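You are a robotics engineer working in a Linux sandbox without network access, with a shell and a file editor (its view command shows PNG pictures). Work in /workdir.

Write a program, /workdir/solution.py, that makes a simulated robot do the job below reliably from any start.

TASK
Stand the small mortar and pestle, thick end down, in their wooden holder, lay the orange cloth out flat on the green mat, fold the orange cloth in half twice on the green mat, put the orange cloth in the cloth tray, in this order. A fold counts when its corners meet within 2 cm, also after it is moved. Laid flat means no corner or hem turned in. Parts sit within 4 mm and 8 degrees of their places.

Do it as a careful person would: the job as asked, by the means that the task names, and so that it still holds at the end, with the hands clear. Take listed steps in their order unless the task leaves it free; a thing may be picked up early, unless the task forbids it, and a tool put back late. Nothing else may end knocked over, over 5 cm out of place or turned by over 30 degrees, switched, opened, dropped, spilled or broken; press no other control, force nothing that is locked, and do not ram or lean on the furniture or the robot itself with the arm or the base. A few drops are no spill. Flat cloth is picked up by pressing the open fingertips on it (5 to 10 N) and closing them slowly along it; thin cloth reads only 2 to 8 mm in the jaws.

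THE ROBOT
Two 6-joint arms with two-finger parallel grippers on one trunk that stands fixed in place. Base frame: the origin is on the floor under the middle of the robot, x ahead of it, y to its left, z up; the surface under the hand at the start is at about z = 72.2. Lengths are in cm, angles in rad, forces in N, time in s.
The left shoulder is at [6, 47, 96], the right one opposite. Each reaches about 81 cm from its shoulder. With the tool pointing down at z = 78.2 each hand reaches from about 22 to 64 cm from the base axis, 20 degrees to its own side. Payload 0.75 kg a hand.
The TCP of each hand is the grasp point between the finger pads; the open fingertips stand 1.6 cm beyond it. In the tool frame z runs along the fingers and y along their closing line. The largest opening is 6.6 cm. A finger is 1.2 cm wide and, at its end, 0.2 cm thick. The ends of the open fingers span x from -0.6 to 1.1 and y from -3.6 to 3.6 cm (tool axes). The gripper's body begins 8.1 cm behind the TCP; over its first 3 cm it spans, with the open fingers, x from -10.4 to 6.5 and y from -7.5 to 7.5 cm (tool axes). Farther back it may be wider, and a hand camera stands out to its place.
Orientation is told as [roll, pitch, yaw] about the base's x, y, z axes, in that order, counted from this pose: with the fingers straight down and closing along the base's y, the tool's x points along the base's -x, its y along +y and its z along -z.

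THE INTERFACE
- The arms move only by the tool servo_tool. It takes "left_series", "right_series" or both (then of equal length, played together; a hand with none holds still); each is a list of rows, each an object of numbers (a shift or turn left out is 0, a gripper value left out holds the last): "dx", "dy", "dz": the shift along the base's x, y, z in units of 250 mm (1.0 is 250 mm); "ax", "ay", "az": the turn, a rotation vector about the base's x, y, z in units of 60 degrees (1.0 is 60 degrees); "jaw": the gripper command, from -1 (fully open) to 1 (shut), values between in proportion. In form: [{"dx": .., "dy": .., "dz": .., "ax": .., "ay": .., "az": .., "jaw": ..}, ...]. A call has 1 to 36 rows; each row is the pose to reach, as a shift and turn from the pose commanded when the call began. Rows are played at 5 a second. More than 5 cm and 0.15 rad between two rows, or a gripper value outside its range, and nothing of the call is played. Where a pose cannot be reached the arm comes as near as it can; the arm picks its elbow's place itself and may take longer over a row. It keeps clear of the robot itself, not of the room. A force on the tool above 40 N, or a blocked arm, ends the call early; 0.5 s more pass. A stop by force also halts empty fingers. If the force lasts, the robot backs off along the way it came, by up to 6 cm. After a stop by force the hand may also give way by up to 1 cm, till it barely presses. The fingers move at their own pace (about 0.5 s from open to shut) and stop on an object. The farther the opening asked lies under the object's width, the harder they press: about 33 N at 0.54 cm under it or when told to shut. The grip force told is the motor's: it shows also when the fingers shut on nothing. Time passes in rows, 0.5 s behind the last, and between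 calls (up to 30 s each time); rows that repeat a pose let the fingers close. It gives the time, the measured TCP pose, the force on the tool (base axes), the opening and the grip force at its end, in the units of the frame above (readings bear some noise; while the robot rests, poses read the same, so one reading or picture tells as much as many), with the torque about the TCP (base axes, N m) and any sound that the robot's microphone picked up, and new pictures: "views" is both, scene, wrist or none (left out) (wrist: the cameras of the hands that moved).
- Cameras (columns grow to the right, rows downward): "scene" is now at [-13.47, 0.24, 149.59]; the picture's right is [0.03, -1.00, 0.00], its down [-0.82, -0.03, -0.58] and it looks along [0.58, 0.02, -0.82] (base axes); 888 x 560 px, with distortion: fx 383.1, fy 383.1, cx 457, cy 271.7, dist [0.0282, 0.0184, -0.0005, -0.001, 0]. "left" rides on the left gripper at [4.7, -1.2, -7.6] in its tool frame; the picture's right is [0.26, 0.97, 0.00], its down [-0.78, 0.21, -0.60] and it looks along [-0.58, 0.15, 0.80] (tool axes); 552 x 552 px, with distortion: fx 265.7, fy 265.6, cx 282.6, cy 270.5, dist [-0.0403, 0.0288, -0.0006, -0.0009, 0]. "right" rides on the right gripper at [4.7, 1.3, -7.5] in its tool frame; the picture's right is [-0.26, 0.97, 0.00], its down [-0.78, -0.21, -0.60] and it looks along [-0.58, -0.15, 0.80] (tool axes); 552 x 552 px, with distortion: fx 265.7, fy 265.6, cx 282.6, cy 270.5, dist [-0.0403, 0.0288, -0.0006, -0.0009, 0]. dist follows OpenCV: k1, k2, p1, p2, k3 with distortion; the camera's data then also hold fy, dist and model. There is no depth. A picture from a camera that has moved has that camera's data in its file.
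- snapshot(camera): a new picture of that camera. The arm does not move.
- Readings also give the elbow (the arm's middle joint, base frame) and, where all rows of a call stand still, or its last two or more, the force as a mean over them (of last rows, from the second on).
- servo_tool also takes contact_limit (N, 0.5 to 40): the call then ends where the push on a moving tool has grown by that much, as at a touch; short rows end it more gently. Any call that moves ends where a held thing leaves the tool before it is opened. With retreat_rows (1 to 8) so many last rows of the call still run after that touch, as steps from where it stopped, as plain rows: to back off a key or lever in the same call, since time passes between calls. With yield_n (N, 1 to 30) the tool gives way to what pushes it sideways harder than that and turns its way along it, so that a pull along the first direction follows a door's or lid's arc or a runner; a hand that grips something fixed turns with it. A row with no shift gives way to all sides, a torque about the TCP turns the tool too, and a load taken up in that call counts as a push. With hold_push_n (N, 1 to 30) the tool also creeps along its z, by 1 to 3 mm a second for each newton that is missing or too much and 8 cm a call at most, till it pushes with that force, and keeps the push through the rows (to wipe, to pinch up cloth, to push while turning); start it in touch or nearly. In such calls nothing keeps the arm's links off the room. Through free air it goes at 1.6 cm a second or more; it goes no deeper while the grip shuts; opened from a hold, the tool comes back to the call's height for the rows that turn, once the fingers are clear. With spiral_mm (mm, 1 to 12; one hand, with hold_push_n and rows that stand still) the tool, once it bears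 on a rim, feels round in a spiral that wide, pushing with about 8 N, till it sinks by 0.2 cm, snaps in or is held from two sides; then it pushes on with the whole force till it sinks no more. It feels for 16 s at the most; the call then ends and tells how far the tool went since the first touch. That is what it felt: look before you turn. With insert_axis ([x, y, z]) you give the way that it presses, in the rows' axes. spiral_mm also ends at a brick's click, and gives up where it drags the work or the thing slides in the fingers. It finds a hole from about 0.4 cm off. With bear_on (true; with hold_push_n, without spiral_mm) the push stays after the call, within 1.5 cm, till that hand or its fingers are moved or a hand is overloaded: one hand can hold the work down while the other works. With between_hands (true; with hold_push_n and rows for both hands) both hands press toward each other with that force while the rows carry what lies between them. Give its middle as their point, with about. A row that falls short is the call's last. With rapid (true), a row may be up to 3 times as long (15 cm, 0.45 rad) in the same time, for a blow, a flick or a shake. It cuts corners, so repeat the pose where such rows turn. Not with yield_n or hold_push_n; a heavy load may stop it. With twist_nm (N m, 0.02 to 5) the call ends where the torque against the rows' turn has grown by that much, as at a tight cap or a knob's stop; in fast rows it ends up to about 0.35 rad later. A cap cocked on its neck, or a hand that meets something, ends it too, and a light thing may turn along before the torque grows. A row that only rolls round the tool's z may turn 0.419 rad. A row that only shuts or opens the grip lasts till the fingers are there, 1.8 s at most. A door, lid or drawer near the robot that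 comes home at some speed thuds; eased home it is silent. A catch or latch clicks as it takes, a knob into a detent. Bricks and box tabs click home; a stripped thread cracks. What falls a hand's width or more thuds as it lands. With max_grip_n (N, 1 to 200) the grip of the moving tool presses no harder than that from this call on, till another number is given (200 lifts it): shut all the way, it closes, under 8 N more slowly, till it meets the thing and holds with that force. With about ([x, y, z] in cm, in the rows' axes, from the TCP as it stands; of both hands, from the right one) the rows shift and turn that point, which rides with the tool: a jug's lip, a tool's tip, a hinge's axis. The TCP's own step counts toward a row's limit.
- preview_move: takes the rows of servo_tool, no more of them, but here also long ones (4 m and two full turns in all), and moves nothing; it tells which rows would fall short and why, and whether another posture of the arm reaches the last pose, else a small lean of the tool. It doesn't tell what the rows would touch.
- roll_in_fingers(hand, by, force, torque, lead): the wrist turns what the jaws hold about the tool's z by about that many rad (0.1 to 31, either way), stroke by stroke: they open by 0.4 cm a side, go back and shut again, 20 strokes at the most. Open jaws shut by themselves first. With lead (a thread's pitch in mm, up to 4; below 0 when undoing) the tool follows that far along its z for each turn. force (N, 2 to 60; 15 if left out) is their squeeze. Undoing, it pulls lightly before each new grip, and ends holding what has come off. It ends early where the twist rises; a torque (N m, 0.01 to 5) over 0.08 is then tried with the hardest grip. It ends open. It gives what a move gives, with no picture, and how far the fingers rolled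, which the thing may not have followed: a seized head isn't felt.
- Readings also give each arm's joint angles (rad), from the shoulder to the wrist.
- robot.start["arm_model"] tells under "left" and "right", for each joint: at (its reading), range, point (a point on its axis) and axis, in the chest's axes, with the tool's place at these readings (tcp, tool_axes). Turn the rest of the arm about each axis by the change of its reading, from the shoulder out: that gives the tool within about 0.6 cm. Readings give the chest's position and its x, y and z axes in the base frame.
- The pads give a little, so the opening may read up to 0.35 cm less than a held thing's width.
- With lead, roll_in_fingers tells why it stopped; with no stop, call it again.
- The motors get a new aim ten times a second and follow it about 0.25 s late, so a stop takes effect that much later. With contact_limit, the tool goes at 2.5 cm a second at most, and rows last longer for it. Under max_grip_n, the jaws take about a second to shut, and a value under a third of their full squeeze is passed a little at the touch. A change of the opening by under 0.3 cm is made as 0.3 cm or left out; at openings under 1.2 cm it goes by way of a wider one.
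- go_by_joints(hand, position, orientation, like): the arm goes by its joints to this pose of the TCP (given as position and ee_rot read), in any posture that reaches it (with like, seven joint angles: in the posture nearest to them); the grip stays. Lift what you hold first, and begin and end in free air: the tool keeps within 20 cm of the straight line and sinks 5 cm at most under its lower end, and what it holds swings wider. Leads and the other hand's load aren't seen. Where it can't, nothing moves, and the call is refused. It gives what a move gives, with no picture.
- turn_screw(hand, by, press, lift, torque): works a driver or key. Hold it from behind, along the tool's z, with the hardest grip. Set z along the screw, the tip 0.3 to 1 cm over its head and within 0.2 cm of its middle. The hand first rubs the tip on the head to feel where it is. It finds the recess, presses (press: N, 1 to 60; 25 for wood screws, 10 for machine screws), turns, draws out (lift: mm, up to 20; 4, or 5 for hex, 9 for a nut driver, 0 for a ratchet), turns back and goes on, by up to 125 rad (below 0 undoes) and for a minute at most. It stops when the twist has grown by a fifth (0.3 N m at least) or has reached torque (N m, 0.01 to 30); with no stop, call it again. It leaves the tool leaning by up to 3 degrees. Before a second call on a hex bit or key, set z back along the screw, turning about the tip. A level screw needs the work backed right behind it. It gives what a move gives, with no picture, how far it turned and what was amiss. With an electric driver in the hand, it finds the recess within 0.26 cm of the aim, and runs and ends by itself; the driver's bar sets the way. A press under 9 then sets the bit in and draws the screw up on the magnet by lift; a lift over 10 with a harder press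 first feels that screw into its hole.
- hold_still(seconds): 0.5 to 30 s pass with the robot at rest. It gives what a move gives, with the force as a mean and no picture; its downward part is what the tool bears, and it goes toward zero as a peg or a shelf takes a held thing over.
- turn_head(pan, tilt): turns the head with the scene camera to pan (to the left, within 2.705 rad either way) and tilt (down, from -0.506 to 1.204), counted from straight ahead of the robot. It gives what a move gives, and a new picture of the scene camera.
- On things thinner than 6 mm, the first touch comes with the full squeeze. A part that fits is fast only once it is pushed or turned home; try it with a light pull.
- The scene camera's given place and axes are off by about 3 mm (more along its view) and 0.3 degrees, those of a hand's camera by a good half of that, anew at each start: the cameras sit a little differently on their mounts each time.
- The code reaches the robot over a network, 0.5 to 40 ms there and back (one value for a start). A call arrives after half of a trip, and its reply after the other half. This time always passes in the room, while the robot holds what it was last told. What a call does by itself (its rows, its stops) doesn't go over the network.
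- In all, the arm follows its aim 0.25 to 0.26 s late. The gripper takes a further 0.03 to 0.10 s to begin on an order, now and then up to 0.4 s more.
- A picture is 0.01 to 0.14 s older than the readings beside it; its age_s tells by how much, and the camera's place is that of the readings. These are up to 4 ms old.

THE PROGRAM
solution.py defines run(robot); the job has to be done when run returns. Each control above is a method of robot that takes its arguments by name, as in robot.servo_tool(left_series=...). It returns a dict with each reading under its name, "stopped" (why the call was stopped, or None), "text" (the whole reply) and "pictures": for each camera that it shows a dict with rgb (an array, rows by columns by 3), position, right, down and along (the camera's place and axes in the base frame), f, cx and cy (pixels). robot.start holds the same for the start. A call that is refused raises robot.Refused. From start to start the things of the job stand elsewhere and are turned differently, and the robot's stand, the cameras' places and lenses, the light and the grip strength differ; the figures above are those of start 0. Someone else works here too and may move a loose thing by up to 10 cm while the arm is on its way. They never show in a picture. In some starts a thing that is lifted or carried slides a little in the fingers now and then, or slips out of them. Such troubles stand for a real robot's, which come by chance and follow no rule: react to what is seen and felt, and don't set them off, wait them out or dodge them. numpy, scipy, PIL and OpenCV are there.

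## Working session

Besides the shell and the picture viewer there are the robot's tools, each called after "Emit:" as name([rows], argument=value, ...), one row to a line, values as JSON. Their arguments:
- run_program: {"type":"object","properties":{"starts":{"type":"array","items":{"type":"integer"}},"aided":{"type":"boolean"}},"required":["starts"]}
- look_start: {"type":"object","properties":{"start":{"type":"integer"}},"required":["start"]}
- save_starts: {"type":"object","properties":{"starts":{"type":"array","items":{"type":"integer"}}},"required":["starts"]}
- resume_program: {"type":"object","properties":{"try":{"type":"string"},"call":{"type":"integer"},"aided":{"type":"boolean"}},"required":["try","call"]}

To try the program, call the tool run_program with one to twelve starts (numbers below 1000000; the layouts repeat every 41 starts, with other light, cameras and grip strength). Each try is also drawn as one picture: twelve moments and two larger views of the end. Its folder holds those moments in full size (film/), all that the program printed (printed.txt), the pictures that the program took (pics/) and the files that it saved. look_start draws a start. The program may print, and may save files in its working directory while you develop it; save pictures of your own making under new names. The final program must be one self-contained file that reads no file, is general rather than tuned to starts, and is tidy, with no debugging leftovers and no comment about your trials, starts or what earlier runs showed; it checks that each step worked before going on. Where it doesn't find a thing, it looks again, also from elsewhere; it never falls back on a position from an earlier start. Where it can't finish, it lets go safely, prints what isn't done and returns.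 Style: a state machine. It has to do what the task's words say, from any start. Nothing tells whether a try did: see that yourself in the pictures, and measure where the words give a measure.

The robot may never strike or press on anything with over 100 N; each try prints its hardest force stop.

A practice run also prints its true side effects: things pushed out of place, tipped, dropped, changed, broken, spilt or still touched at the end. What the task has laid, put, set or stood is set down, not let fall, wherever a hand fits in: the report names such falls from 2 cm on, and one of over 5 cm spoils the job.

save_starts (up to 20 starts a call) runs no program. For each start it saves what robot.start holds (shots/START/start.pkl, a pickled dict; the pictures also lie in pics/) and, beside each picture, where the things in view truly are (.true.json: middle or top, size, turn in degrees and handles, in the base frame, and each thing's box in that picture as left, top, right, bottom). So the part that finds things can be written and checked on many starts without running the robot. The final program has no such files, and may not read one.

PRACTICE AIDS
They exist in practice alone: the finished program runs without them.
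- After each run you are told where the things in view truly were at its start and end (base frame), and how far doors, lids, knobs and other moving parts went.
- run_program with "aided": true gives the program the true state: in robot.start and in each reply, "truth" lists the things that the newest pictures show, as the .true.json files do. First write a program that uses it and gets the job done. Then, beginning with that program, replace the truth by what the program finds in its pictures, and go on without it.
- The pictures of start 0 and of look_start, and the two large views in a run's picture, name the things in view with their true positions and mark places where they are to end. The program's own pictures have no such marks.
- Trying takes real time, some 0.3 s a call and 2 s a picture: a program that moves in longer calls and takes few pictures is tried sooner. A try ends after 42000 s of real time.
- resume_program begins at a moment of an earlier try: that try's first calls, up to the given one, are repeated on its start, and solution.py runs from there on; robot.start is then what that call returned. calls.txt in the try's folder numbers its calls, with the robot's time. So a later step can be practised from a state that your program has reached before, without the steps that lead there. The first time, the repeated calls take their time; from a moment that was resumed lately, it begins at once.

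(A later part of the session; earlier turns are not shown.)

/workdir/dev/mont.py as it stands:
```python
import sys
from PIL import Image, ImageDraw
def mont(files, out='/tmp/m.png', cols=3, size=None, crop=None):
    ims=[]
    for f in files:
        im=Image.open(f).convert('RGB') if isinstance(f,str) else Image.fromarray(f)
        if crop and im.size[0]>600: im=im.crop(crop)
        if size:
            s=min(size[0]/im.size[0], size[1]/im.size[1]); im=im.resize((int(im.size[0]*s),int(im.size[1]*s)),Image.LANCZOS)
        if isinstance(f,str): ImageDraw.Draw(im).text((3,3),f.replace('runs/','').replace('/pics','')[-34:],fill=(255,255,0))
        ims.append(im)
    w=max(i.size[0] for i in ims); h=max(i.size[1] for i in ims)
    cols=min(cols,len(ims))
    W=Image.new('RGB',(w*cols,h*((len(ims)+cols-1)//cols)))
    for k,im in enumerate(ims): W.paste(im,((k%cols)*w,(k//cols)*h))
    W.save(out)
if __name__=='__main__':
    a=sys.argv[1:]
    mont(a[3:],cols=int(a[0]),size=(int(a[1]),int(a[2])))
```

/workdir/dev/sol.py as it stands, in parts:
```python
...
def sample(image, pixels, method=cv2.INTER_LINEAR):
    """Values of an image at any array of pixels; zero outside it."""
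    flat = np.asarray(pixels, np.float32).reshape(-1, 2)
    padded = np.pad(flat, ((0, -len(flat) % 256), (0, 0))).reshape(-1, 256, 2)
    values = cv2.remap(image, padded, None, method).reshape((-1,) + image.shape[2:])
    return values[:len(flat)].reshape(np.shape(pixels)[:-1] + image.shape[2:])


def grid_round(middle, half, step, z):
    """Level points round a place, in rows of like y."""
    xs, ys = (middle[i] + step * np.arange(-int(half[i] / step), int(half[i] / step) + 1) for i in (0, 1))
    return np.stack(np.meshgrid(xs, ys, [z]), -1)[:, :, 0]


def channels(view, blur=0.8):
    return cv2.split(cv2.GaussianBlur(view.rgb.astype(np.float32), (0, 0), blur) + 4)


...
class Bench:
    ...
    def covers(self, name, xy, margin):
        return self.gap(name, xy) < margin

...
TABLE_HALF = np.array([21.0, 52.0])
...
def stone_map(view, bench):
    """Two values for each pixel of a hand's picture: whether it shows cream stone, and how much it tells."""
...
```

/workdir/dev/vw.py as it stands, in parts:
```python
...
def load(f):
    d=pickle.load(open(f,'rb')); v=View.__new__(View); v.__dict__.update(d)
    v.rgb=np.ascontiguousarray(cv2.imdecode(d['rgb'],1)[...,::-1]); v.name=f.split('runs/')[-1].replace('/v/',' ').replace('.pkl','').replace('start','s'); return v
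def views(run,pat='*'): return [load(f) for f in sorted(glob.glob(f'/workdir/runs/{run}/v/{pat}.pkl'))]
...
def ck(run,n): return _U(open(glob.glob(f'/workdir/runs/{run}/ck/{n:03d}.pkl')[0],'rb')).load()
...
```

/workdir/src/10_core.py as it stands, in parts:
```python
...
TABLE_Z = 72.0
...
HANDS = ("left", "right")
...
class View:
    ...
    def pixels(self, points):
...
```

```bash
cd /workdir && cat src/80_job.py
```

```text
# ---------------------------------------------------------------- the job

CALIBRATION_STATIONS = (((28, 2, 100, 0.1, 0.0), (30, 30, 99, -0.7, 0.0)),
                        ((40, 6, 98, -1.7, 0.0), (44, 32, 88, -1.9, 0.0)),
                        ((30, 0, 88, -0.2, 0.3), (28, 30, 87, -0.6, 0.25)))
SEARCH_STATIONS = np.array([(x, y) for y in (37, 12, -12, -37) for x in (-13, -1, 10)], float)
HEAP_TOP = 80.0
NEARLY_OPEN = 0.86
LAYING_REACH = 67.5
CREASE_X = 26.0
FOLD_INSET = 1.6
STRIP_GAP = 1.3
PACKET_GAP = 1.7
ALLOWED_GAP = 2.0
MOST_TROUBLES = 14
MOST_STATES = 160


class Job:
    """The state machine: each state is a method that returns the next state, or None at the end."""

    def __init__(self, robot):
        self.rig = Rig(robot)
        self.bench = None
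        self.dice = np.random.default_rng(1)
        self.troubles = []
        self.places, self.taken_from = {}, None
        self.outline, self.shade, self.open_share = None, None, 0.0
        self.laid_along, self.pinches = np.zeros(2), None
        self.spread_from, self.smoothed, self.slid, self.rounds = [], [], 0, 0
        self.covered_corners, self.packet_gap, self.refolds = {}, None, 0
        self.nudges, self.in_tray = 0, False

    @property
    def unseated(self):
        return [piece for piece in PIECES if not self.bench or piece not in self.bench.seated]

    @property
    def tucks(self):
        return tucks_of(self.outline, self.shade, 0.21 + 0.02 * max(0, self.rounds - 9))

    @property
    def turned_in(self):
        return sum(depth for _, _, depth in self.tucks)

    # ------------------------------------------------------------ getting ready

    def set_up(self):
        """Finds the mat and calibrates both arms on it."""
        rig = self.rig
        rig.scene_shift = np.zeros(3)
        withdraw(rig)
        for pan, tilt in ((0.05, 0.85), (0.15, 0.95), (-0.05, 0.75)):
            rig.robot.turn_head(pan=pan, tilt=tilt)
            mat = find_mat(rig.look("scene"))
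            if mat is not None:
                break
        else:
            raise Trouble("the mat is not in sight")
        calibration = Calibration(rig, mat)
        for hands in (HANDS, HANDS[::-1]):
            for stations in CALIBRATION_STATIONS:
                goals = {}
                for hand, (x, y, z, yaw, lean) in zip(hands, stations):
                    xy = x, mat[1] / 2 + y * SIDE[hand]
                    goals[hand] = pose(xy, z, yaw * SIDE[hand], lean * rig.arms[hand].outward(xy))
                travel(rig, goals)
                rig.wait(0.5)
                for hand in HANDS:
                    calibration.add(hand, rig.look(hand))
        if calibration.fit() > 1.0:
            raise Trouble("the hands' pictures of the mat do not agree")
        self.bench = Bench(calibration.mat)
        return self.survey

    def seek(self, name, finder, asides):
        """Looks for a thing with the head, and failing that with the hands; returns the find and its picture."""
        rig = self.rig
        withdraw(rig)
        for station in [None, *product(asides, (-10, 0, 8))]:
            camera = "scene" if station is None else "left" if station[0] > 0 else "right"
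            if station:
                withdraw(rig, [OTHER[camera]])
                travel(rig, {camera: pose(self.bench.mat[:2] + station[::-1], 96, -0.26 * SIDE[camera])})
            view = rig.look(camera)
            found = finder(view, self.bench)
            if found is not None:
                return found, view
        raise Trouble(f"the {name} is not in sight")

    def find_fixture(self, name, finder, half, top):
        self.bench.boxes[name] = (*self.seek(name, finder, [-30])[0], half, top)

    def see_cloth(self, z=MAT_Z + 0.2):
        self.outline, view = self.seek("cloth", partial(cloth_outline, z=z), [36, 5, -30])
        self.shade = shading(view, self.outline)
        self.open_share = area_of(self.outline) / CLOTH_SIDE ** 2
        return self.outline

    def survey(self):
        """Notes where the holder, the tray and the cloth are."""
        if PESTLE in self.unseated:
            self.find_fixture("holder", find_holder, HOLDER_HALF, HOLDER_TOP)
        if not self.in_tray:
            self.find_fixture("tray", find_tray, TRAY_HALF, TRAY_RIM)
        middle, size, angle = cv2.minAreaRect(self.see_cloth().astype(np.float32))
        self.bench.boxes["cloth"] = (middle, np.radians(angle), np.divide(size, 2), HEAP_TOP)
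        return self.find_piece

    # ------------------------------------------------------------ standing the mortar and the pestle

    def note(self, piece, foot, axis):
        self.places[piece] = foot, axis
        self.bench.boxes[piece.name] = piece.box(foot, axis)

    def locate(self, piece):
        """Looks for a piece where it was last, then all over the table, till it has been seen from close by."""
        last = [self.bench.boxes[piece.name][0]] if piece in self.places else []
        for least_score, xy in product((0.42, 0.3), last + list(self.bench.mat[:2] + SEARCH_STATIONS)):
            for _ in range(3):
                found = spot_pieces(views_round(self.rig, xy), self.bench, xy, least_score)
                for each in found.keys() & self.unseated:
                    self.note(each, *found[each])
                if piece not in found:
                    break
                looked_at, xy = xy, self.bench.boxes[piece.name][0]
                if norm(xy - looked_at) < 3.5:
                    return found[piece]
        raise Trouble(f"the {piece.name} is not in sight")

    def find_piece(self):
        """Finds the next piece, and the other one so that the fingers can keep clear of it."""
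        if not self.unseated:
            return self.check_tray if self.in_tray else self.judge_cloth
        for other in self.unseated[1:]:
            if other not in self.places:
                self.locate(other)
        foot, axis = self.locate(self.unseated[0])
        handy = axis[2] > 0.99 and foot[1] < RELAY[1] + 5 and not self.bench.covers("holder", foot, 1)
        return self.seat_piece if handy else self.relay_piece

    def take_piece(self, hand, foot, axis):
        """Picks the next piece up and brings it above a place; returns the pose for putting it there, or None."""
        rig, bench, piece = self.rig, self.bench, self.unseated[0]
        withdraw(rig, [OTHER[hand]])
        ends = plan_transfer(rig, bench, hand, piece, self.places[piece], (foot, axis))
        if ends is None:
            return None
        pick, put = ends
        put[:3] += tool_axes(put) @ pick_up(rig, bench, hand, piece, self.places[piece], pick)
        self.taken_from = hand, pick, self.places[piece]
        try:
            convey(rig, bench, hand, piece, put, put[2] - bench.floor(foot))
        finally:
            self.note(piece, foot + (rig.arms[hand].measured() - put)[:3] * (1, 1, 0), axis)
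        return put

    def relay_piece(self):
        """Stands the piece on the mat between the hands; a fallen pestle may have to be turned there first."""
        piece = self.unseated[0]
        relay = max((RELAY + (ahead, 0, 0) for ahead in (0, 7, -3)),
                    key=lambda spot: min(7, *(self.bench.gap(other.name, spot) for other in PIECES if other is not piece)))
        hands = sorted(HANDS, key=lambda hand: -SIDE[hand] * self.places[piece][0][1])
        for foot, axis in [(relay, UP)] + [(relay + piece.radius * UP, axis) for axis in [LYING[0], LYING[-2]] * (piece is PESTLE)]:
            for hand in hands:
                put = self.take_piece(hand, foot, axis)
                if put is not None:
                    set_down(self.rig, hand, put, 0.0)
                    let_go(self.rig, hand, piece.opening)
                    return self.find_piece
        raise Trouble(f"no hand can take the {piece.name} where it is")

    def see_seat(self, piece, reach):
        """Where the right hand's camera sees a seat, or None if it isn't near where it should be."""
        score, seen = find_circle(self.rig.look("right"), self.bench.seat(piece), reach, self.bench.circle_at(piece))
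        return seen if score > 0.4 + 0.15 * reach else None

    def seat_piece(self):
        rig, bench, piece = self.rig, self.bench, self.unseated[0]
        travel(rig, {"right": lookout("right", bench.seat(piece))})
        seen = self.see_seat(piece, 2.0)
        if seen is None:
            return self.survey
        bench.seat_seen(piece, seen)
        put = self.take_piece("right", bench.seat(piece), UP)
        if put is None:
            return self.relay_piece
        rim = piece.seat_circle[1]
        in_place = self.see_seat(PESTLE if piece is MORTAR else MORTAR, 0.6) is not None
        if not in_place or set_down(rig, "right", put, rim) > max(rim - 0.5, 1.7):
            return self.put_back
        let_go(rig, "right", piece.opening)
        return self.check_seat

    def put_back(self):
        """Sets the held piece down where it was taken from."""
        (hand, pick, source), piece = self.taken_from, self.unseated[0]
        convey(self.rig, self.bench, hand, piece, pick, pick[2] - self.bench.floor(source[0]))
        self.note(piece, *source)
        set_down(self.rig, hand, pick, 0.0)
        let_go(self.rig, hand, piece.opening)
        return self.find_piece

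    def is_seated(self, piece):
        seen = seated_at(views_round(self.rig, self.bench.seat(piece)), self.bench, piece)
        if seen is not None:
            self.bench.seat_seen(piece, seen)
        return seen is not None

    def check_seat(self):
        piece = self.unseated[0]
        if self.is_seated(piece):
            self.bench.seated.add(piece)
        return self.find_piece

    # ------------------------------------------------------------ laying the cloth flat

    def lane(self):
        """The y on which the cloth is laid and folded: on the mat, and near the robot's middle."""
        return np.clip(0.0, self.bench.mat[1] - 2, self.bench.mat[1] + 2)

    def view_corner(self, corners, i):
        """A picture of one of the cloth's corners from straight above it."""
        hand = "left" if i > 1 else "right"
        inward = unit(unit(corners[[i - 1, i - 3]] - corners[i]).sum(0))
        above = pose(corners[i] + 2.1 * inward, MAT_Z + 7, np.clip(bearing(inward), -2.2, 2.2))
        withdraw(self.rig, [OTHER[hand]])
        travel(self.rig, {hand: above}, openings={hand: FULL_OPENING})
        return self.rig.look(hand)

    def lies_flat(self):
        """Whether nothing is turned in; a corner that is still in doubt after smoothing is judged from close by."""
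        corners, tucks = rectangle_of(self.outline), self.tucks
        doubtful = [i for place, _, depth in tucks for i in range(4) if depth < 2.2 and np.allclose(place, corners[i])]
        if len(doubtful) < len(tucks) or (doubtful and not self.smoothed):
            return False
        return not any(corner_turned_in(self.view_corner(corners, i), self.bench, corners, i) for i in doubtful)

    def judge_cloth(self):
        """Chooses the next step toward a flat cloth; one that brings no gain gives way to a more thorough one."""
        self.see_cloth()
        self.rounds += 1
        if self.open_share > NEARLY_OPEN:
            flat = self.lies_flat()
            withdraw(self.rig)
            if flat:
                return self.centre_on_mat
            if not self.smoothed or (len(self.smoothed) < 3 and self.turned_in < 0.85 * self.smoothed[-1]):
                return self.smooth
        stuck = len(self.spread_from) > 2 and self.open_share < min(NEARLY_OPEN, self.spread_from[-2] + 0.05)
        return self.spread if self.laid_along.any() and len(self.spread_from) < 8 and not stuck else self.draw_out

    def draw_out(self):
        """Takes the cloth by the tip that is most likely one of its corners."""
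        rig, bench, outline = self.rig, self.bench, self.outline
        angles, middle = inner_angles(outline), outline.mean(0)
        choices = []
        for i, way, hand in product(tips_of(outline), (1, -1), HANDS):
            along = unit(outline[(i + 16 * way) % len(outline)] - outline[i])
            pinch = Pinch(hand, outline[i], along, -way * left_of(along), 1, inset_at(angles[i]))
            if abs(pinch.closing(0.0)[3] + 0.6 * SIDE[hand]) < 2.4 and pinch.fits(rig, bench):
                trailing = norm(outline[i] - middle - 20 * self.laid_along)
                choices.append((4 * abs(angles[i] - 1.4) - trailing + 6 * abs(pinch.lean) + 25 * (hand == "right")
                                + self.dice.uniform(0, 2), pinch))
        if not choices:
            raise Trouble("no tip of the cloth is within reach")
        take_hems(rig, bench, [min(choices, key=lambda choice: choice[0])[1]])
        return self.lay_from_tip

    def lay_from_tip(self):
        """Hangs the cloth from one hand and draws it out to the left across the mat, so that a corner trails."""
        rig = self.rig
        hand = next(hand for hand in HANDS if holds(rig, hand))
        now = rig.arms[hand].goal
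        yaw, run = (-0.3, 45) if hand == "left" else (0.0, 24)
        way = left_of(heading(yaw))
        start = np.array([36.0, max(self.bench.mat[1] - 17, -13.0)])
        above = (now[:2] + start) / 2
        carry(rig, {hand: pose(0.6 * now[:2] + 0.4 * above, max(now[2], 95), yaw)})
        carry(rig, {hand: [pose(above, 114, yaw), pose(start, 114, yaw)]}, speed=18)
        carry(rig, {hand: [pose(start + gone * way, MAT_Z + 1.2 + left, yaw) for gone, left in laying_curve(run, 38)]})
        drop_hems(rig, [hand], way)
        self.laid_along, self.spread_from, self.smoothed = way, [], []
        return self.judge_cloth

    def sides_to_take(self):
        """Ends of the sides to hang the cloth from, the most promising first, and how far from them to take hold."""
        if self.open_share > NEARLY_OPEN:
            corners, tucks = rectangle_of(self.outline), self.tucks
            worst = max(tucks, key=lambda tuck: tuck[2])[0] if tucks else corners.mean(0)
            insets = np.clip(1.2 - 1.4 * depth_inside(self.outline, corners), 1.9, 5.5)
            sides = [(0.1 * norm(corners[[i - 1, i]] - worst).min(), corners[[i - 1, i]], insets[[i - 1, i]])
                     for i in range(4)]
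        else:
            sides = [(doubt + 2 * max(0.0, left_of(unit(ends[0] - ends[1])) @ self.laid_along - 0.4), ends, inset_at(angles))
                     for doubt, ends, angles in likely_hems(self.outline, self.shade)]
        sides.sort(key=lambda side: side[0] + 0.01 * side[1][:, 0].mean() + self.dice.uniform(0, 0.1))
        return [side[1:] for side in sides[:5]]

    def spread(self):
        """Takes the cloth by both ends of a side."""
        rig, bench = self.rig, self.bench
        for ends, insets in self.sides_to_take():
            plans = (side_pinches(rig, bench, ends, 1, insets + more) for more in product((0, 2.3), repeat=2))
            self.pinches = next(filter(None, plans), None)
            if self.pinches:
                self.spread_from.append(self.open_share)
                self.smoothed, self.slid = [], 0
                take_hems(rig, bench, self.pinches)
                return self.lay_from_side
            if self.slid < (self.open_share > 0.62) + (self.open_share > NEARLY_OPEN):
                self.slid += 1
                middle, angle = self.outline.mean(0), wrap(-np.pi / 2 - bearing(ends[1] - ends[0]))
                goal = (NEAR_HEM_X + 1, self.lane()) - turned(ends.mean(0) - middle, angle)
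                slide(rig, bench, self.outline, middle, goal, angle)
                self.see_cloth()
                self.laid_along = turned(self.laid_along, angle)
                return self.spread
        return self.draw_out

    def lay_from_side(self):
        """Hangs the cloth from both hands and lays it ahead on the mat; one that turns out short is laid nearer."""
        rig, bench, pinches = self.rig, self.bench, self.pinches
        angle = squaring(pinches)
        middle = (pinches[0].spot + pinches[1].spot) / 2
        forward = np.sign(turned(pinches[0].out, angle)[0])

        def through(stations):
            return {pinch.hand: [pinch.posed(xy + turned(pinch.spot - middle, share * angle), z, lean * forward, share * angle)
                                 for xy, z, lean, share in stations] for pinch in pinches}

        def laying(end_x):
            return [(start + (gone, 0), MAT_Z + 1.1 + left, 0.008 * gone, 1) for gone, left in laying_curve(end_x - start[0], 30.5)]

        half_width = norm(pinches[1].spot - middle)
        lane = max(np.clip(-12, bench.mat[1] - 15, bench.mat[1] - 11) + half_width, min(0.0, 9 - half_width))
        centre = np.array([36.0, lane])
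        start = np.array([max(21.0, bench.mat[0] - MAT_HALF[0] + 1), lane])
        end_x = min(bench.mat[0] + MAT_HALF[0], NEAR_HEM_X + CLOTH_SIDE) - OVERHANG - 0.5
        end_x = min(end_x, 6 + np.sqrt(LAYING_REACH ** 2 - (47 + abs(lane) - half_width) ** 2) - BITE - 1.4)
        carry(rig, through([(middle + share * (centre - middle), 80 + 26 * share ** 0.7, 0, share)
                            for share in (0.1, 0.4, 0.7, 1.0)] + [(start, 104, 0, 1)]))
        carry(rig, through(laying(end_x)))
        outline = cloth_outline(rig.look("scene"), bench)
        spare = 0.0 if outline is None else min(outline[:, 0].min() - NEAR_HEM_X - 1, 14.0)
        if spare > 3:
            carry(rig, through(laying(end_x)[::-2]), speed=18)
            carry(rig, through(laying(end_x - spare)))
        drop_hems(rig, HANDS, AHEAD)
        self.laid_along = AHEAD
        return self.judge_cloth

    def smooth(self):
        """Strokes the corners and hems that are turned in outward, with the cloth where the hands have room."""
        self.smoothed.append(self.turned_in)
        self.line_up(1.2)
        for end, way, depth in self.tucks:
            behind = max(2 * depth + 2.0, 6.0)
            for back in np.linspace(behind, 6.0, 1 + int(np.ceil((behind - 6.4) / 3.5))):
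                iron(self.rig, self.bench, end - back * way, way, 1)
        return self.judge_cloth

    def line_up(self, leeway):
        """Slides the flat or once folded cloth till it runs ahead from a near side where the hands have room."""
        for more in (0.0, 0.0, 0.3, 0.7):
            corners = rectangle_of(self.outline)
            middle, lengths, angle = corners.mean(0), side_lengths(corners), -bearing(forward_of(corners))
            if lengths[0] < 0.7 * lengths[1]:
                angle += np.pi / 2
            near, nearer, lane = NEAR_HEM_X, 0.9, self.lane()
            if lengths.min() < 0.7 * lengths.max():
                near, nearer, lane = NEAR_END_X + np.clip(self.bench.mat[0] - 38, 0, 1), 0.5, 0.0
            if -nearer - more < corners[:, 0].min() - near < leeway + more and abs(angle) < 0.12 and abs(middle[1] - lane) < 3:
                return corners
            goal = np.array([near - turned(corners - middle, angle)[:, 0].min(), lane])
            slide(self.rig, self.bench, self.outline, middle, goal + 0.4 * unit(goal - middle), angle)
            self.see_cloth()
        raise Trouble("the cloth does not slide into place")

    def centre_on_mat(self):
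        """Makes sure that all of the flat cloth lies on the mat."""
        corners = rectangle_of(self.outline)
        if not self.bench.covers("mat", corners, -0.3).all():
            goal = np.array([self.bench.mat[0] + MAT_HALF[0] - CLOTH_SIDE / 2 - 1.5, self.lane()])
            middle = corners[1:3].mean(0) - forward_of(corners) * CLOTH_SIDE / 2
            slide(self.rig, self.bench, self.outline, middle, goal, -bearing(forward_of(corners)))
            self.see_cloth()
            return self.centre_on_mat
        return self.fold_once

    # ------------------------------------------------------------ folding the cloth

    def fold(self, pinches, ahead):
        """Draws the cloth in by its lifted near hem, and takes that over to the far hem."""
        rig, layers = self.rig, pinches[0].layers
        middle = (pinches[0].spot + pinches[1].spot) / 2
        back = middle[0] - CREASE_X
        creases = np.array([pinch.spot - (back + (pinch.spot - middle) @ ahead) * ahead for pinch in pinches])

        def through(stations):
            paths = {pinch.hand: [] for pinch in pinches}
            for (pinch, crease), (gone, height, tilt) in product(zip(pinches, creases), stations):
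                share = 1 - (pinch.overhang - OVERHANG) / np.hypot(gone, height)
                paths[pinch.hand].append(pinch.posed(crease + share * gone * ahead, MAT_Z + layers * LAYER + share * height, tilt))
            return paths

        carry(rig, through([(back, 10.0, 0.0), (-2.5 - layers, 18.0, -0.1), (0.0, 13.5, -0.15)]), speed=10)
        expected = [crease + pinch.tip - pinch.hem + CLOTH_SIDE / 2 * ahead for pinch, crease in zip(pinches, creases)]
        seen = [tip_near(rig.look(pinch.hand), self.bench, place, 6.0) for pinch, place in zip(pinches, expected)]
        misses = np.array([tip - place for tip, place in zip(seen, expected) if tip is not None])
        if not len(misses):
            raise Trouble("the far corners are not in sight")
        aside = (misses[0] if layers > 1 else misses.mean(0)) @ left_of(ahead)
        creases += aside * left_of(ahead) + np.outer(misses @ ahead, ahead)
        carry(rig, through([(4.0, 10.2, 0.15), (9.4, 5.3, 0.6), (14.1, 1.8, 0.8)]), speed=10)
        rig.settle(HANDS, 0.25)
        slip_out(rig, ahead)
        self.covered_corners = dict(zip((2, 1), seen[:3 - layers]))

    def fold_once(self):
        corners = self.line_up(4.0)
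        pinches = side_pinches(self.rig, self.bench, corners[[3, 0]], 1, [FOLD_INSET] * 2)
        if pinches is None:
            raise Trouble("the near hem is out of reach")
        take_hems(self.rig, self.bench, pinches)
        gauge_holds(self.rig, self.bench, pinches, corners)
        self.fold(pinches, forward_of(corners))
        return self.check_strip

    def fold_again(self):
        corners = self.line_up(1.3)
        self.fold(take_both_layers(self.rig, self.bench, corners), forward_of(corners))
        return self.check_packet

    def fold_gap(self, width):
        """Smooths the corners that a fold has brought together, and measures how far apart they lie."""
        corners = rectangle_of(self.see_cloth())
        for i in sorted(self.covered_corners):
            way = turned(forward_of(corners), 0.6 if i == 2 else -0.6)
            iron(self.rig, self.bench, corners[i] - 7 * way, way, 2)
        corners = rectangle_of(self.see_cloth())
        if np.abs(side_lengths(corners) - [CLOTH_SIDE / 2, width] * 2).max() > 3:
            return np.inf
        return max(corner_gap(layer_ends(self.view_corner(corners, i), self.bench, corners, i), covered)
                   for i, covered in self.covered_corners.items())

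    def start_over(self, laid_along):
        withdraw(self.rig)
        self.laid_along, self.packet_gap = laid_along, None
        self.spread_from, self.smoothed, self.slid, self.rounds = [], [], 0, 0

    def check_strip(self):
        """A first fold that leaves no margin for the second is opened again."""
        if self.fold_gap(CLOTH_SIDE) < STRIP_GAP + 0.1 * self.refolds:
            withdraw(self.rig)
            return self.fold_again
        self.refolds += 1
        self.start_over(-AHEAD)
        return self.spread

    def check_packet(self):
        self.packet_gap = self.fold_gap(CLOTH_SIDE / 2)
        if self.packet_gap < PACKET_GAP + 0.05 * self.refolds:
            return self.put_in_tray
        self.refolds += 1
        self.start_over(heading(-0.75 * np.pi))
        return self.draw_out

    # ------------------------------------------------------------ putting the cloth away

    def by_tray(self, ahead, aside):
        middle, yaw = self.bench.boxes["tray"][:2]
        return middle + turned(np.array([ahead, aside], float), yaw)

    def put_in_tray(self):
        """Turns the corner that all layers share toward the tray, and draws the packet over the rim by it."""
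        rig, bench = self.rig, self.bench
        self.find_fixture("tray", find_tray, TRAY_HALF, TRAY_RIM)
        corners = rectangle_of(self.see_cloth())
        entry, way = self.by_tray(-3.5, TRAY_HALF[1]), heading(bench.boxes["tray"][1] - 1.15)
        twirl(rig, bench, corners.mean(0), entry - 15.5 * way, wrap(bearing(way) - bearing(corners[0] - corners[2])) + 0.1)
        withdraw(rig)
        tip = tip_near(rig.look("scene"), bench, entry - 4.5 * way)
        if tip is None:
            raise Trouble("the folded cloth did not turn")
        pinch = Pinch("right", tip, left_of(way), way, 3, 0.0)
        pinch.bite = 3.0
        take_hems(rig, bench, [pinch])
        stations = [(entry - 2.5 * way, TRAY_RIM + 1.5, 0.0), (entry + 2 * way, TRAY_RIM + 1.5, 0.0),
                    (self.by_tray(0.5, -2), TRAY_RIM + 1.5, 0.1), (self.by_tray(3.7, -5.0), TRAY_RIM + 1, 0.35),
                    (self.by_tray(7.2, -5.6), TRAY_FLOOR + 1.2, 0.45)]
        carry(rig, {"right": [pinch.posed(xy, z, 0.0, angle) for xy, z, angle in stations]}, speed=8)
        rig.grip({"right": 2.0}, steps=2)
        travel(rig, {"right": raised(rig.arms["right"].goal, 5)}, speed=8)
        return self.check_tray

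    def check_tray(self):
        """Makes sure that the cloth shows only through the tray's opening, and slides it off the rim if not."""
        outline = self.see_cloth(TRAY_RIM)
        self.in_tray = self.bench.covers("tray", outline, 0.4).all()
        if self.in_tray:
            return self.check_holder
        if self.nudges > 2 or not self.bench.covers("tray", outline.mean(0), -5):
            raise Trouble("the cloth did not come into the tray")
        self.nudges += 1
        twirl(self.rig, self.bench, self.see_cloth(TRAY_FLOOR + 1).mean(0), self.by_tray(0, 0), 0.0)
        return self.check_tray

    def check_holder(self):
        """Makes sure that both pieces still stand in their seats."""
        for piece in PIECES:
            if not any(self.is_seated(piece) for _ in range(2)):
                self.bench.seated.remove(piece)
        return self.survey if self.unseated else self.clear_hands

    # ------------------------------------------------------------ trouble, and the end

    def keep_one_hold(self):
        """Opens the fingers, save those of the first hand that holds something; returns that hand."""
        holding = next((hand for hand in HANDS if holds(self.rig, hand)), None)
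        self.rig.grip({hand: FULL_OPENING for hand in HANDS if hand != holding}, steps=4)
        return holding

    def clear_hands(self):
        holding = self.keep_one_hold()
        if holding:
            unload(self.rig, holding)
        withdraw(self.rig)

    def recover(self):
        """Lays down what the hands hold, and goes on from what the cameras show."""
        holding, failed = self.keep_one_hold(), self.troubles[-1][0]
        if holding and failed in (self.relay_piece, self.seat_piece):
            return self.put_back
        if holding and failed in (self.lay_from_side, self.fold_once, self.fold_again):
            withdraw(self.rig, [OTHER[holding]])
            return self.lay_from_tip
        self.clear_hands()
        if self.unseated:
            return self.survey if self.bench else self.set_up
        self.start_over(np.zeros(2))
        if [state for state, _ in self.troubles[-2:]] == [failed] * 2:
            self.see_cloth()
            return self.draw_out
        return self.judge_cloth

    def step(self, state):
        try:
            return state()
        except (Trouble, self.rig.robot.Refused, *MISREADINGS) as trouble:
            self.troubles.append((state, str(trouble)))
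            return self.recover

    def work(self):
        """Goes from state to state till the job is done; after too many states or troubles it only clears the hands."""
        state, count = self.set_up, 0
        while state and len(self.troubles) < MOST_TROUBLES + 3:
            count += 1
            state = self.step(state if count < MOST_STATES and len(self.troubles) < MOST_TROUBLES else self.clear_hands)

    def not_done(self):
        missing = [f"the {piece.name} does not stand in the holder" for piece in self.unseated]
        if self.packet_gap is None or self.packet_gap > ALLOWED_GAP:
            missing.append("the cloth is not folded twice with its corners together")
        return missing + ["the cloth is not in the tray"] * (not self.in_tray)


def run(robot):
    job = Job(robot)
    job.work()
    if job.not_done():
        print("Not done:", "; ".join(job.not_done()) + ".", *[f"Last trouble: {last}." for _, last in job.troubles[-1:]])
```

```bash
cd /workdir && cat dev/p9.py; echo ------; cat dev/vw.py; echo ------; sed -n 1,60p src/20_mat.py
```

```text
from vw import *
job,_=ck('096_start178',31); ims=[]
for v in views('096_start178','03[35]*'):
    s=stone_map(v,job.bench); ims+=[v.rgb[60:260,40:540],np.dstack([s[...,0]*255]*3).astype(np.uint8)[60:260,40:540]]
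mont(ims,cols=2,size=(750,300))
------
import sys,pickle,glob,os
sys.path.insert(0,'/workdir/dev')
from sol import *
import sol
from mont import mont
np.set_printoptions(precision=2, suppress=True, linewidth=200)
def load(f):
    d=pickle.load(open(f,'rb')); v=View.__new__(View); v.__dict__.update(d)
    v.rgb=np.ascontiguousarray(cv2.imdecode(d['rgb'],1)[...,::-1]); v.name=f.split('runs/')[-1].replace('/v/',' ').replace('.pkl','').replace('start','s'); return v
def views(run,pat='*'): return [load(f) for f in sorted(glob.glob(f'/workdir/runs/{run}/v/{pat}.pkl'))]
def thing(v,name): return next((t for t in (v.truth or []) if name in t['name']),None)
def pt(u): return tuple(int(round(float(a))) for a in np.clip(u,-5000,5000))
def shown(v,im=None,mark=True):
    im=v.rgb.copy() if im is None else im
    t=thing(v,'orange cloth')
    if t and mark:
        for i,u in enumerate(v.pixels(t['own_corners'])): cv2.circle(im,pt(u),2 if v.tool is None else 4,[(255,0,0),(0,0,255),(255,255,255),(255,0,255)][i],1)
    if v.tool is None:
        c=v.pixels([40,0,84]); r=v.focal[0]*0.42
        im=cv2.getRectSubPix(im,(int(2*r),int(2*r)),tuple(map(float,c))); im=cv2.resize(im,(552,552),interpolation=cv2.INTER_CUBIC)
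    cv2.putText(im,v.name,(4,540),0,0.7,(255,255,0),2); return im
class _U(pickle.Unpickler):
    def persistent_load(s,k): return None if k in('SPY','NOTHING') else getattr(sol,k)
def ck(run,n): return _U(open(glob.glob(f'/workdir/runs/{run}/ck/{n:03d}.pkl')[0],'rb')).load()
if __name__=='__main__':
    cols,size=int(sys.argv[1]),int(sys.argv[2])
    vs=[v for a in sys.argv[3:] for v in views(*a.split(':'))]
    mont([shown(v) for v in vs],cols=cols,size=(size,size))
------
# ---------------------------------------------------------------- pictures

OUTLINE_STEP = 0.25


def disk(radius):
    return cv2.getStructuringElement(cv2.MORPH_ELLIPSE, (2 * radius + 1, 2 * radius + 1))


def sample(image, pixels, method=cv2.INTER_LINEAR):
    """Values of an image at any array of pixels; zero outside it."""
    flat = np.asarray(pixels, np.float32).reshape(-1, 2)
    padded = np.pad(flat, ((0, -len(flat) % 256), (0, 0))).reshape(-1, 256, 2)
    values = cv2.remap(image, padded, None, method).reshape((-1,) + image.shape[2:])
    return values[:len(flat)].reshape(np.shape(pixels)[:-1] + image.shape[2:])


def grid_round(middle, half, step, z):
    """Level points round a place, in rows of like y."""
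    xs, ys = (middle[i] + step * np.arange(-int(half[i] / step), int(half[i] / step) + 1) for i in (0, 1))
    return np.stack(np.meshgrid(xs, ys, [z]), -1)[:, :, 0]


def channels(view, blur=0.8):
    return cv2.split(cv2.GaussianBlur(view.rgb.astype(np.float32), (0, 0), blur) + 4)


def outlines(mask, least_area):
    """Outer outlines of a mask's parts, the largest first."""
    found = cv2.findContours(mask.astype(np.uint8), cv2.RETR_EXTERNAL, cv2.CHAIN_APPROX_NONE)[0]
    return [part[:, 0] for part in sorted(found, key=cv2.contourArea, reverse=True)
            if cv2.contourArea(part) > least_area]


def resampled(points, count=None):
    """A closed outline, counter-clockwise, in even steps."""
    points = np.vstack([points, points[:1]])
    if cv2.contourArea(points.astype(np.float32), True) < 0:
        points = points[::-1]
    run = np.r_[0, np.cumsum(norm(np.diff(points, axis=0)))]
    stations = np.linspace(0, run[-1], count or int(run[-1] / OUTLINE_STEP) + 1, endpoint=False)
    return np.column_stack([np.interp(stations, run, column) for column in points.T])


def fit_line(points):
    """A point on, and the direction of, the line that most of the points follow."""
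    line = cv2.fitLine(np.asarray(points, np.float32), cv2.DIST_L1, 0, 0.001, 0.001).ravel().astype(float)
    return line[2:], line[:2]


def crossing(first, second):
    normals = left_of(np.array([first[1], second[1]]))
    return np.linalg.lstsq(normals, [normals[0] @ first[0], normals[1] @ second[0]], rcond=None)[0]


# ---------------------------------------------------------------- the mat, and calibration on it

MAT_NORMALS = np.array([[0, -1], [1, 0], [0, 1], [-1, 0]], float)
```

```bash
cd /workdir && cat dev/b; cat dev/harness.py; echo -----; cat dev/e34.py; echo -----; cat dev/e37.py
```

```text
#!/bin/bash
cd /workdir; dev/build.sh dev/xcloth.py dev/xjob.py dev/xpiece.py dev/e34.py dev/e37.py "$@"

# ---- development harness
import pickle as _pk, time as _tm, os as _os, glob as _gl, builtins as _bi, traceback as _tb
np.set_printoptions(precision=2, suppress=True, linewidth=200)
class Spy:
    def __init__(s, robot):
        s._r=robot; s.start=robot.start; s.Refused=robot.Refused; s.n=0; s.last=robot.start; s.truth=robot.start.get('truth')
        s.f=open('log.txt','w'); s.t0=_tm.time(); _os.makedirs('v',exist_ok=True); s.rig=None
    def say(s,*a):
        _bi.print(f"[{s.n} t={s.last.get('time_s',0):.0f} r={_tm.time()-s.t0:.0f}]",*a,file=s.f,flush=True)
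    def __getattr__(s,name):
        def call(**kw):
            s.n+=1
            rep=getattr(s._r,name)(**kw); s.last={**s.last,'truth':None,**rep}
            if rep.get('truth'): s.truth=rep['truth']
            if rep.get('stopped'): s.say('STOPPED',rep['stopped'])
            for l in rep['text'].split('\n'):
                if not l.startswith(('taken','stopped in','stops so','time_s','left_','right_','chest','head','left joints','right joints')) and l.strip(): s.say('TEXT',l[:200])
            with open('trace.txt','a') as f:
                _bi.print(s.n,name,rep.get('time_s'),*[f"| {h[0]} {rep.get(h+'_position')} F{rep.get(h+'_contact_force')} w{rep.get(h+'_grip_width')}" for h in HANDS if h+'_series' in kw],kw.get('camera',''),file=f)
            return rep
        return call
    def thing(s,name):
        return next((t for t in (s.truth or []) if name in t['name']),None)
SPY=None
NOTHING=None
def say(*a):
    if SPY: SPY.say(*a)
_look=Rig.look
def _spy_look(self,camera):
    v=_look(self,camera)
    d=dict(v.__dict__); d['rgb']=cv2.imencode('.png',v.rgb[...,::-1],[cv2.IMWRITE_PNG_COMPRESSION,1])[1]
    d['truth']=SPY.last.get('truth'); d['hands']={h:(a.measured(),a.width) for h,a in self.arms.items()}
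    _pk.dump(d,open(f'v/{SPY.n:03d}_{camera}.pkl','wb'))
    return v
Rig.look=_spy_look
class _P(_pk.Pickler):
    def persistent_id(s,o):
        if isinstance(o,Spy): return 'SPY'
        if '<locals>' in getattr(o,'__qualname__',''): return 'NOTHING'
        if isinstance(o,Piece): return o.name.upper()
        if isinstance(o,type) and globals().get(o.__name__) is o and o.__module__==Rig.__module__: return o.__name__
class _U(_pk.Unpickler):
    def persistent_load(s,k): return globals()[k]
def _key(rep): return '%s_%s_%s'%(*[ '%.0f'%sum(x*w for x,w in zip(rep[h+'_position'],(1,1,1))) for h in HANDS], '%.3f'%rep['head pan, tilt'][0])
def checkpoint(obj,tag):
    _os.makedirs('ck',exist_ok=True)
    _P(open(f'ck/{SPY.n:03d}.pkl','wb')).dump(obj); say('checkpoint',tag)
def restore(path):
    return _U(open(path,'rb')).load()
def run(robot):
    global SPY
    SPY=Spy(robot)
    try: main(SPY)
    except Exception:
        say(_tb.format_exc()[-900:]); _bi.print(_tb.format_exc()[-90:])
    say('end')
-----
DEV_STATES=int(_os.environ.get('N',62)); DEV_REAL=3300
def _step(self,state):
    checkpoint((self,state.__name__),state.__name__)
    SPY.states=SPY.__dict__.get('states',0)+1
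    if state.__name__ in('draw_out','spread','find_piece') and (SPY.states>DEV_STATES or _tm.time()-SPY.t0>DEV_REAL): say('CUT'); return None
    try: return state()
    except (Trouble,SPY.Refused,*MISREADINGS) as e:
        say('TROUBLE',type(e).__name__,e,'@',' '.join(f.name for f in _tb.extract_tb(e.__traceback__) if f.name not in('g','_step'))); self.troubles.append((state,str(e))); self.rig.look('scene')
        return self.recover
Job.step=_step
def drive(job,state):
    while state: state=job.step(state)
def main(robot):
    job=Job(robot); job.work(); say('NOTDONE',job.not_done())
-----
def tc(tag): say('TC',tag,ctruth(SPY) and ctruth(SPY)[0])
_fold=Job.fold; _so=slip_out; _tn=tip_near; _fg=Job.fold_gap
def _fold2(self,pinches,ahead):
    say('VAR','f%d'%pinches[0].layers); SPY.seen=[]; _fold(self,pinches,ahead)
def tip_near(*a):
    r=_tn(*a)
    if len(a)>3 and a[3]==6.0:
        SPY.seen.append(r)
        if len(SPY.seen)==2: say('SEEN',_short(SPY.seen)); tc('look1')
    return r
def slip_out(rig,way):
    tc('look2'); tc('held'); say('HANDS',_short([a.measured() for a in rig.arms.values()]))
    if PICS: [rig.look(h) for h in HANDS]
    _so(rig,way); tc('free')
def _fg2(self,w):
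    r=_fg(self,w); tc('ironed'); return r
Job.fold=_fold2; Job.fold_gap=_fg2; PICS=False
_watch('gauge_holds',lambda a:('OVER',[round(float(p.overhang),2) for p in a[2]]))
```

```bash
cd /workdir/dev && cat > p10.py <<'E'
from vw import *
job,_=ck('096_start178',31); ims=[]
for v in views('096_start178','03[35]*'):
    red,green,blue=channels(v,1.0); tint=np.log(red/green)
    bench=job.bench
    table = grid_round(bench.mat, TABLE_HALF, 1.0, TABLE_Z)
    bare = v.pixels(table[~bench.covers("mat", table, 1)])
    g=sample(green,bare); t=sample(tint,bare)
    print(v.name,'n',(g>0).sum(),'sel',((np.abs(g-175)<70)&(np.abs(t)<0.15)).sum(), np.percentile(g[g>0],[5,25,50,75]), np.median(t[(np.abs(g-175)<70)&(np.abs(t)<0.15)]))
    for n in('mortar','pestle'):
        th=[t for t in v.truth if n in t['name'] and 'holder' not in t['name']]
        for t in th:
            p=np.array(t.get('middle') or t.get('top')); u=v.pixels(p); print(t['name'],p,u,[sample(c,u+d) for d in ((0,0),(3,3),(-3,-3)) for c in(red,green,blue)])
    s=stone_map(v,job.bench); ims+=[v.rgb,np.dstack([s[...,0]*255]*3).astype(np.uint8)]
mont(ims,cols=4,size=(400,400))
E
python3 p10.py; grep -n "TROUBLE\|checkpoint" ../runs/096_start178/log.txt | head -30 | cut -c1-160
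```

```text
096_s178 033_left n 1246 sel 85 [ 63.68 159.8  257.72 258.49] 0.043032363
small cream mortar None [nan nan] [array(0., dtype=float32), array(0., dtype=float32), array(0., dtype=float32), array(0., dtype=float32), array(0., dtype=float32), array(0., dtype=float32), array(0., dtype=float32), array(0., dtype=float32), array(0., dtype=float32)]
small cream pestle None [nan nan] [array(0., dtype=float32), array(0., dtype=float32), array(0., dtype=float32), array(0., dtype=float32), array(0., dtype=float32), array(0., dtype=float32), array(0., dtype=float32), array(0., dtype=float32), array(0., dtype=float32)]
096_s178 035_left n 1247 sel 415 [ 37.25 111.64 223.76 248.12] -0.0100449
small cream mortar None [nan nan] [array(0., dtype=float32), array(0., dtype=float32), array(0., dtype=float32), array(0., dtype=float32), array(0., dtype=float32), array(0., dtype=float32), array(0., dtype=float32), array(0., dtype=float32), array(0., dtype=float32)]
small cream pestle None [nan nan] [array(0., dtype=float32), array(0., dtype=float32), array(0., dtype=float32), array(0., dtype=float32), array(0., dtype=float32), array(0., dtype=float32), array(0., dtype=float32), array(0., dtype=float32), array(0., dtype=float32)]
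1:[0 t=0 r=0] checkpoint set_up
2:[27 t=32 r=48] checkpoint survey
6:[31 t=37 r=58] checkpoint find_piece
192:[134 t=154 r=239] TROUBLE Trouble the pestle is not in sight @ find_piece locate
193:[135 t=154 r=240] checkpoint recover
194:[138 t=160 r=245] checkpoint survey
198:[141 t=160 r=251] checkpoint find_piece
207:[145 t=165 r=258] checkpoint relay_piece
217:[164 t=187 r=289] checkpoint find_piece
223:[169 t=195 r=300] checkpoint seat_piece
235:[203 t=230 r=355] checkpoint check_seat
255:[207 t=234 r=361] checkpoint find_piece
263:[212 t=240 r=370] checkpoint relay_piece
271:[233 t=266 r=408] checkpoint find_piece
280:[238 t=274 r=418] checkpoint seat_piece
291:[263 t=302 r=457] checkpoint put_back
294:[276 t=318 r=482] checkpoint find_piece
301:[280 t=321 r=488] checkpoint relay_piece
303:[281 t=326 r=492] TROUBLE Trouble the left hand cannot reach [27.1 -0.1 83.3  0.3 -0.8 -0.3] @ relay_piece take_piece plan_transfer allows joints_for
304:[282 t=326 r=494] checkpoint recover
305:[284 t=329 r=497] checkpoint survey
309:[287 t=329 r=503] checkpoint find_piece
316:[291 t=335 r=510] checkpoint relay_piece
318:[292 t=340 r=514] TROUBLE Trouble the left hand cannot reach [27.1 -0.1 83.3  0.3 -0.8 -0.3] @ relay_piece take_piece plan_transfer allows joints_for
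319:[293 t=340 r=515] checkpoint recover
320:[295 t=342 r=518] checkpoint survey
324:[298 t=342 r=523] checkpoint find_piece
331:[302 t=348 r=529] checkpoint relay_piece
333:[303 t=353 r=534] TROUBLE Trouble the left hand cannot reach [27.1 -0.1 83.3  0.3 -0.8 -0.3] @ relay_piece take_piece plan_transfer allows joints_for
334:[304 t=353 r=535] checkpoint recover
```

View /tmp/m.png

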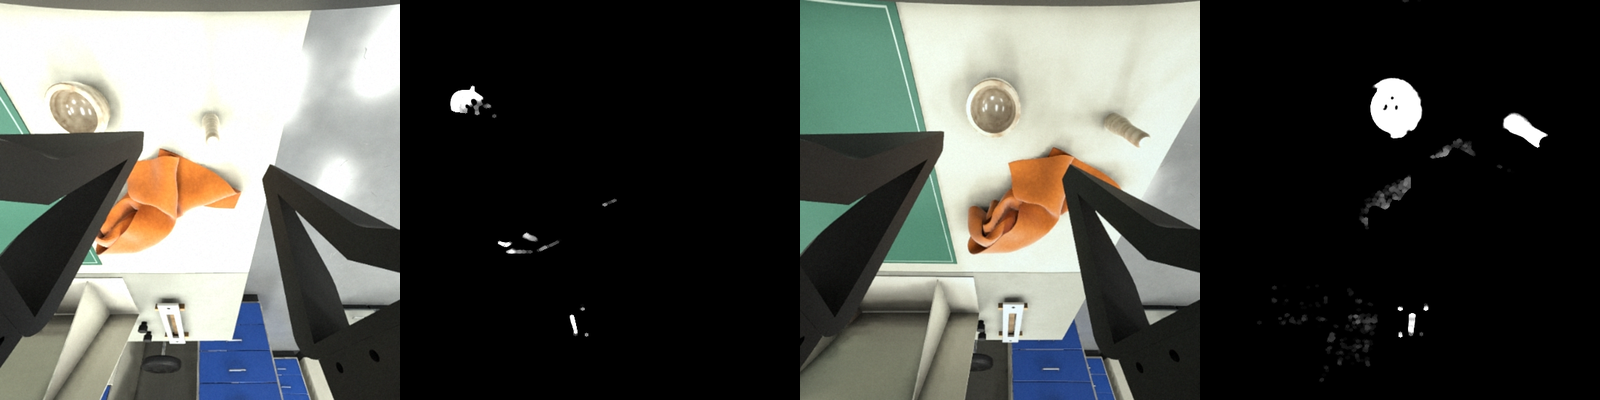

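```bash
cd /workdir/dev && cat > p11.py <<'E'
from vw import *
for run in sorted(glob.glob('/workdir/runs/09[46]_start*'))[::2]:
    run=run.split('/')[-1]
    cks=sorted(glob.glob(f'/workdir/runs/{run}/ck/*.pkl')); job,_=ck(run,int(cks[1].split('/')[-1][:-4])); bench=job.bench
    for cam in HANDS:
        out=[]
        for f in sorted(glob.glob(f'/workdir/runs/{run}/v/0??_{cam}.pkl'))[:12]:
            v=load(f)
            red,green,blue=channels(v,1.0); tint=np.log(red/green)
            table = grid_round(bench.mat, TABLE_HALF, 1.0, TABLE_Z)
            bare = v.pixels(table[~bench.covers("mat", table, 1)])
            g=sample(green,bare); t=sample(tint,bare); s=(np.abs(g-175)<70)&(np.abs(t)<0.15)
            out.append('%+.3f/%d'%(np.median(t[s]) if s.any() else 9,s.sum()))
        print(run[-3:],cam[0],*out)
E
python3 p11.py
```

```text
164 l -0.006/744 -0.007/975 -0.007/218 -0.003/598 -0.005/983 -0.002/546 -0.004/840 -0.003/698 -0.004/864 -0.004/639 -0.003/736 -0.002/660
164 r +0.017/848 +0.018/1567 +0.018/768 +0.017/733 +0.021/981 +0.016/318 +0.018/358 +0.015/163 +0.019/682 +0.013/189 +0.017/633 +0.018/625
166 l +0.053/587 +0.048/1006 +0.043/99 +0.054/888 +0.050/1301 +0.055/534 +0.054/907 +0.054/751 +0.055/736 +0.055/658 +0.055/803 +0.054/596
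166 r +0.003/981 +0.006/1447 +0.003/771 +0.006/667 +0.008/992 +0.011/184 +0.001/218 +0.008/336 +0.005/789 +0.008/94 +0.005/604 +0.004/665
168 l +0.055/719 +0.055/958 +0.042/224 +0.056/829 +0.055/1554 +0.055/792 +0.054/763 +0.056/798 +0.055/727 +0.053/702 +0.054/767 +0.057/618
168 r +0.094/481 +0.093/929 +0.096/652 +0.094/449 +0.097/758 +0.106/225 +0.094/150 +0.105/386 +0.107/500 +0.107/89 +0.104/491
170 l +0.026/432 +0.024/496 +0.031/118 +0.036/248 +0.020/1191 +0.030/407 +0.027/380 +0.023/277 +0.022/489 +0.027/392 +0.028/346
170 r +0.033/329 +0.040/818 +0.042/322 +0.041/371 +0.034/1048 +0.038/194 +0.038/277 +0.013/215 +0.036/411 +0.041/113 +0.041/341
172 l +0.010/469 +0.006/1106 +0.007/245 +0.011/945 +0.007/1352 +0.010/662 +0.010/849 +0.011/451 +0.011/761 +0.012/603 +0.012/497
172 r +0.064/992 +0.065/1649 +0.067/885 +0.069/718 +0.069/1005 +0.067/268 +0.066/408 +0.064/183 +0.067/661 +0.061/214 +0.067/506
174 l +0.032/746 +0.029/1045 +0.027/301 +0.035/960 +0.031/1353 +0.035/602 +0.033/862 +0.034/847 +0.037/526 +0.037/428 +0.034/690 +0.033/898
174 r -0.003/1057 +0.001/1683 -0.000/869 +0.001/726 +0.003/1026 -0.000/242 -0.003/419 -0.005/232 -0.000/796 -0.006/172 -0.000/613
176 l -0.019/648 -0.016/464 -0.038/320 -0.021/850 -0.020/1212 -0.021/649 -0.021/736 -0.016/399 -0.013/312 -0.020/664 -0.012/297 -0.012/301
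176 r +0.053/461 +0.055/1384 +0.052/756 +0.055/591 +0.058/905 +0.057/160 +0.054/142 +0.052/185 +0.053/809 +0.046/87 +0.055/520
178 l -0.001/192 -0.008/430 -0.012/131 +0.002/191 -0.012/694 +0.001/211 +0.043/85 -0.010/415 +0.007/65 +0.011/54 +0.018/35 +0.001/55
178 r +0.074/451 +0.074/1287 +0.079/352 +0.077/620 +0.076/264 +0.076/127 +0.076/612 +0.074/188 +0.068/275 +0.077/274 +0.075/302 +0.072/136
180 l +0.060/567 +0.055/751 +0.055/106 +0.060/783 +0.057/1153 +0.062/576 +0.060/498 +0.059/749 +0.060/620 +0.059/550 +0.060/717 +0.061/559
180 r +0.019/991 +0.023/1206 +0.020/780 +0.022/756 +0.028/917 +0.027/232 +0.018/303 +0.026/273 +0.023/821
182 l +0.038/760 +0.037/1042 +0.033/315 +0.040/1045 +0.037/1485 +0.039/634 +0.039/789 +0.039/709 +0.040/684 +0.040/687 +0.038/815 +0.040/865
182 r +0.020/724 +0.021/1679 +0.024/709 +0.024/713 +0.025/1007 +0.020/268 +0.021/443 +0.017/218 +0.022/845 +0.020/197 +0.022/621
184 l +0.053/758 +0.048/1101 +0.044/181 +0.052/920 +0.047/1294 +0.052/731 +0.051/784 +0.053/636 +0.053/728 +0.051/649 +0.052/795 +0.053/716
184 r +0.032/929 +0.035/1435 +0.036/492 +0.037/628 +0.037/997 +0.041/197 +0.029/202 +0.040/371 +0.036/803 +0.041/93 +0.036/652
186 l -0.002/710 -0.004/1002 -0.008/290 +0.000/974 -0.002/1243 +0.001/701 +0.000/833 +0.000/784 +0.000/663 +0.001/781 +0.000/867 +0.001/725
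186 r +0.020/837 +0.023/1521 +0.021/851 +0.022/725 +0.024/984 +0.021/291 +0.019/435 +0.016/198 +0.021/804 +0.020/159 +0.022/607
```

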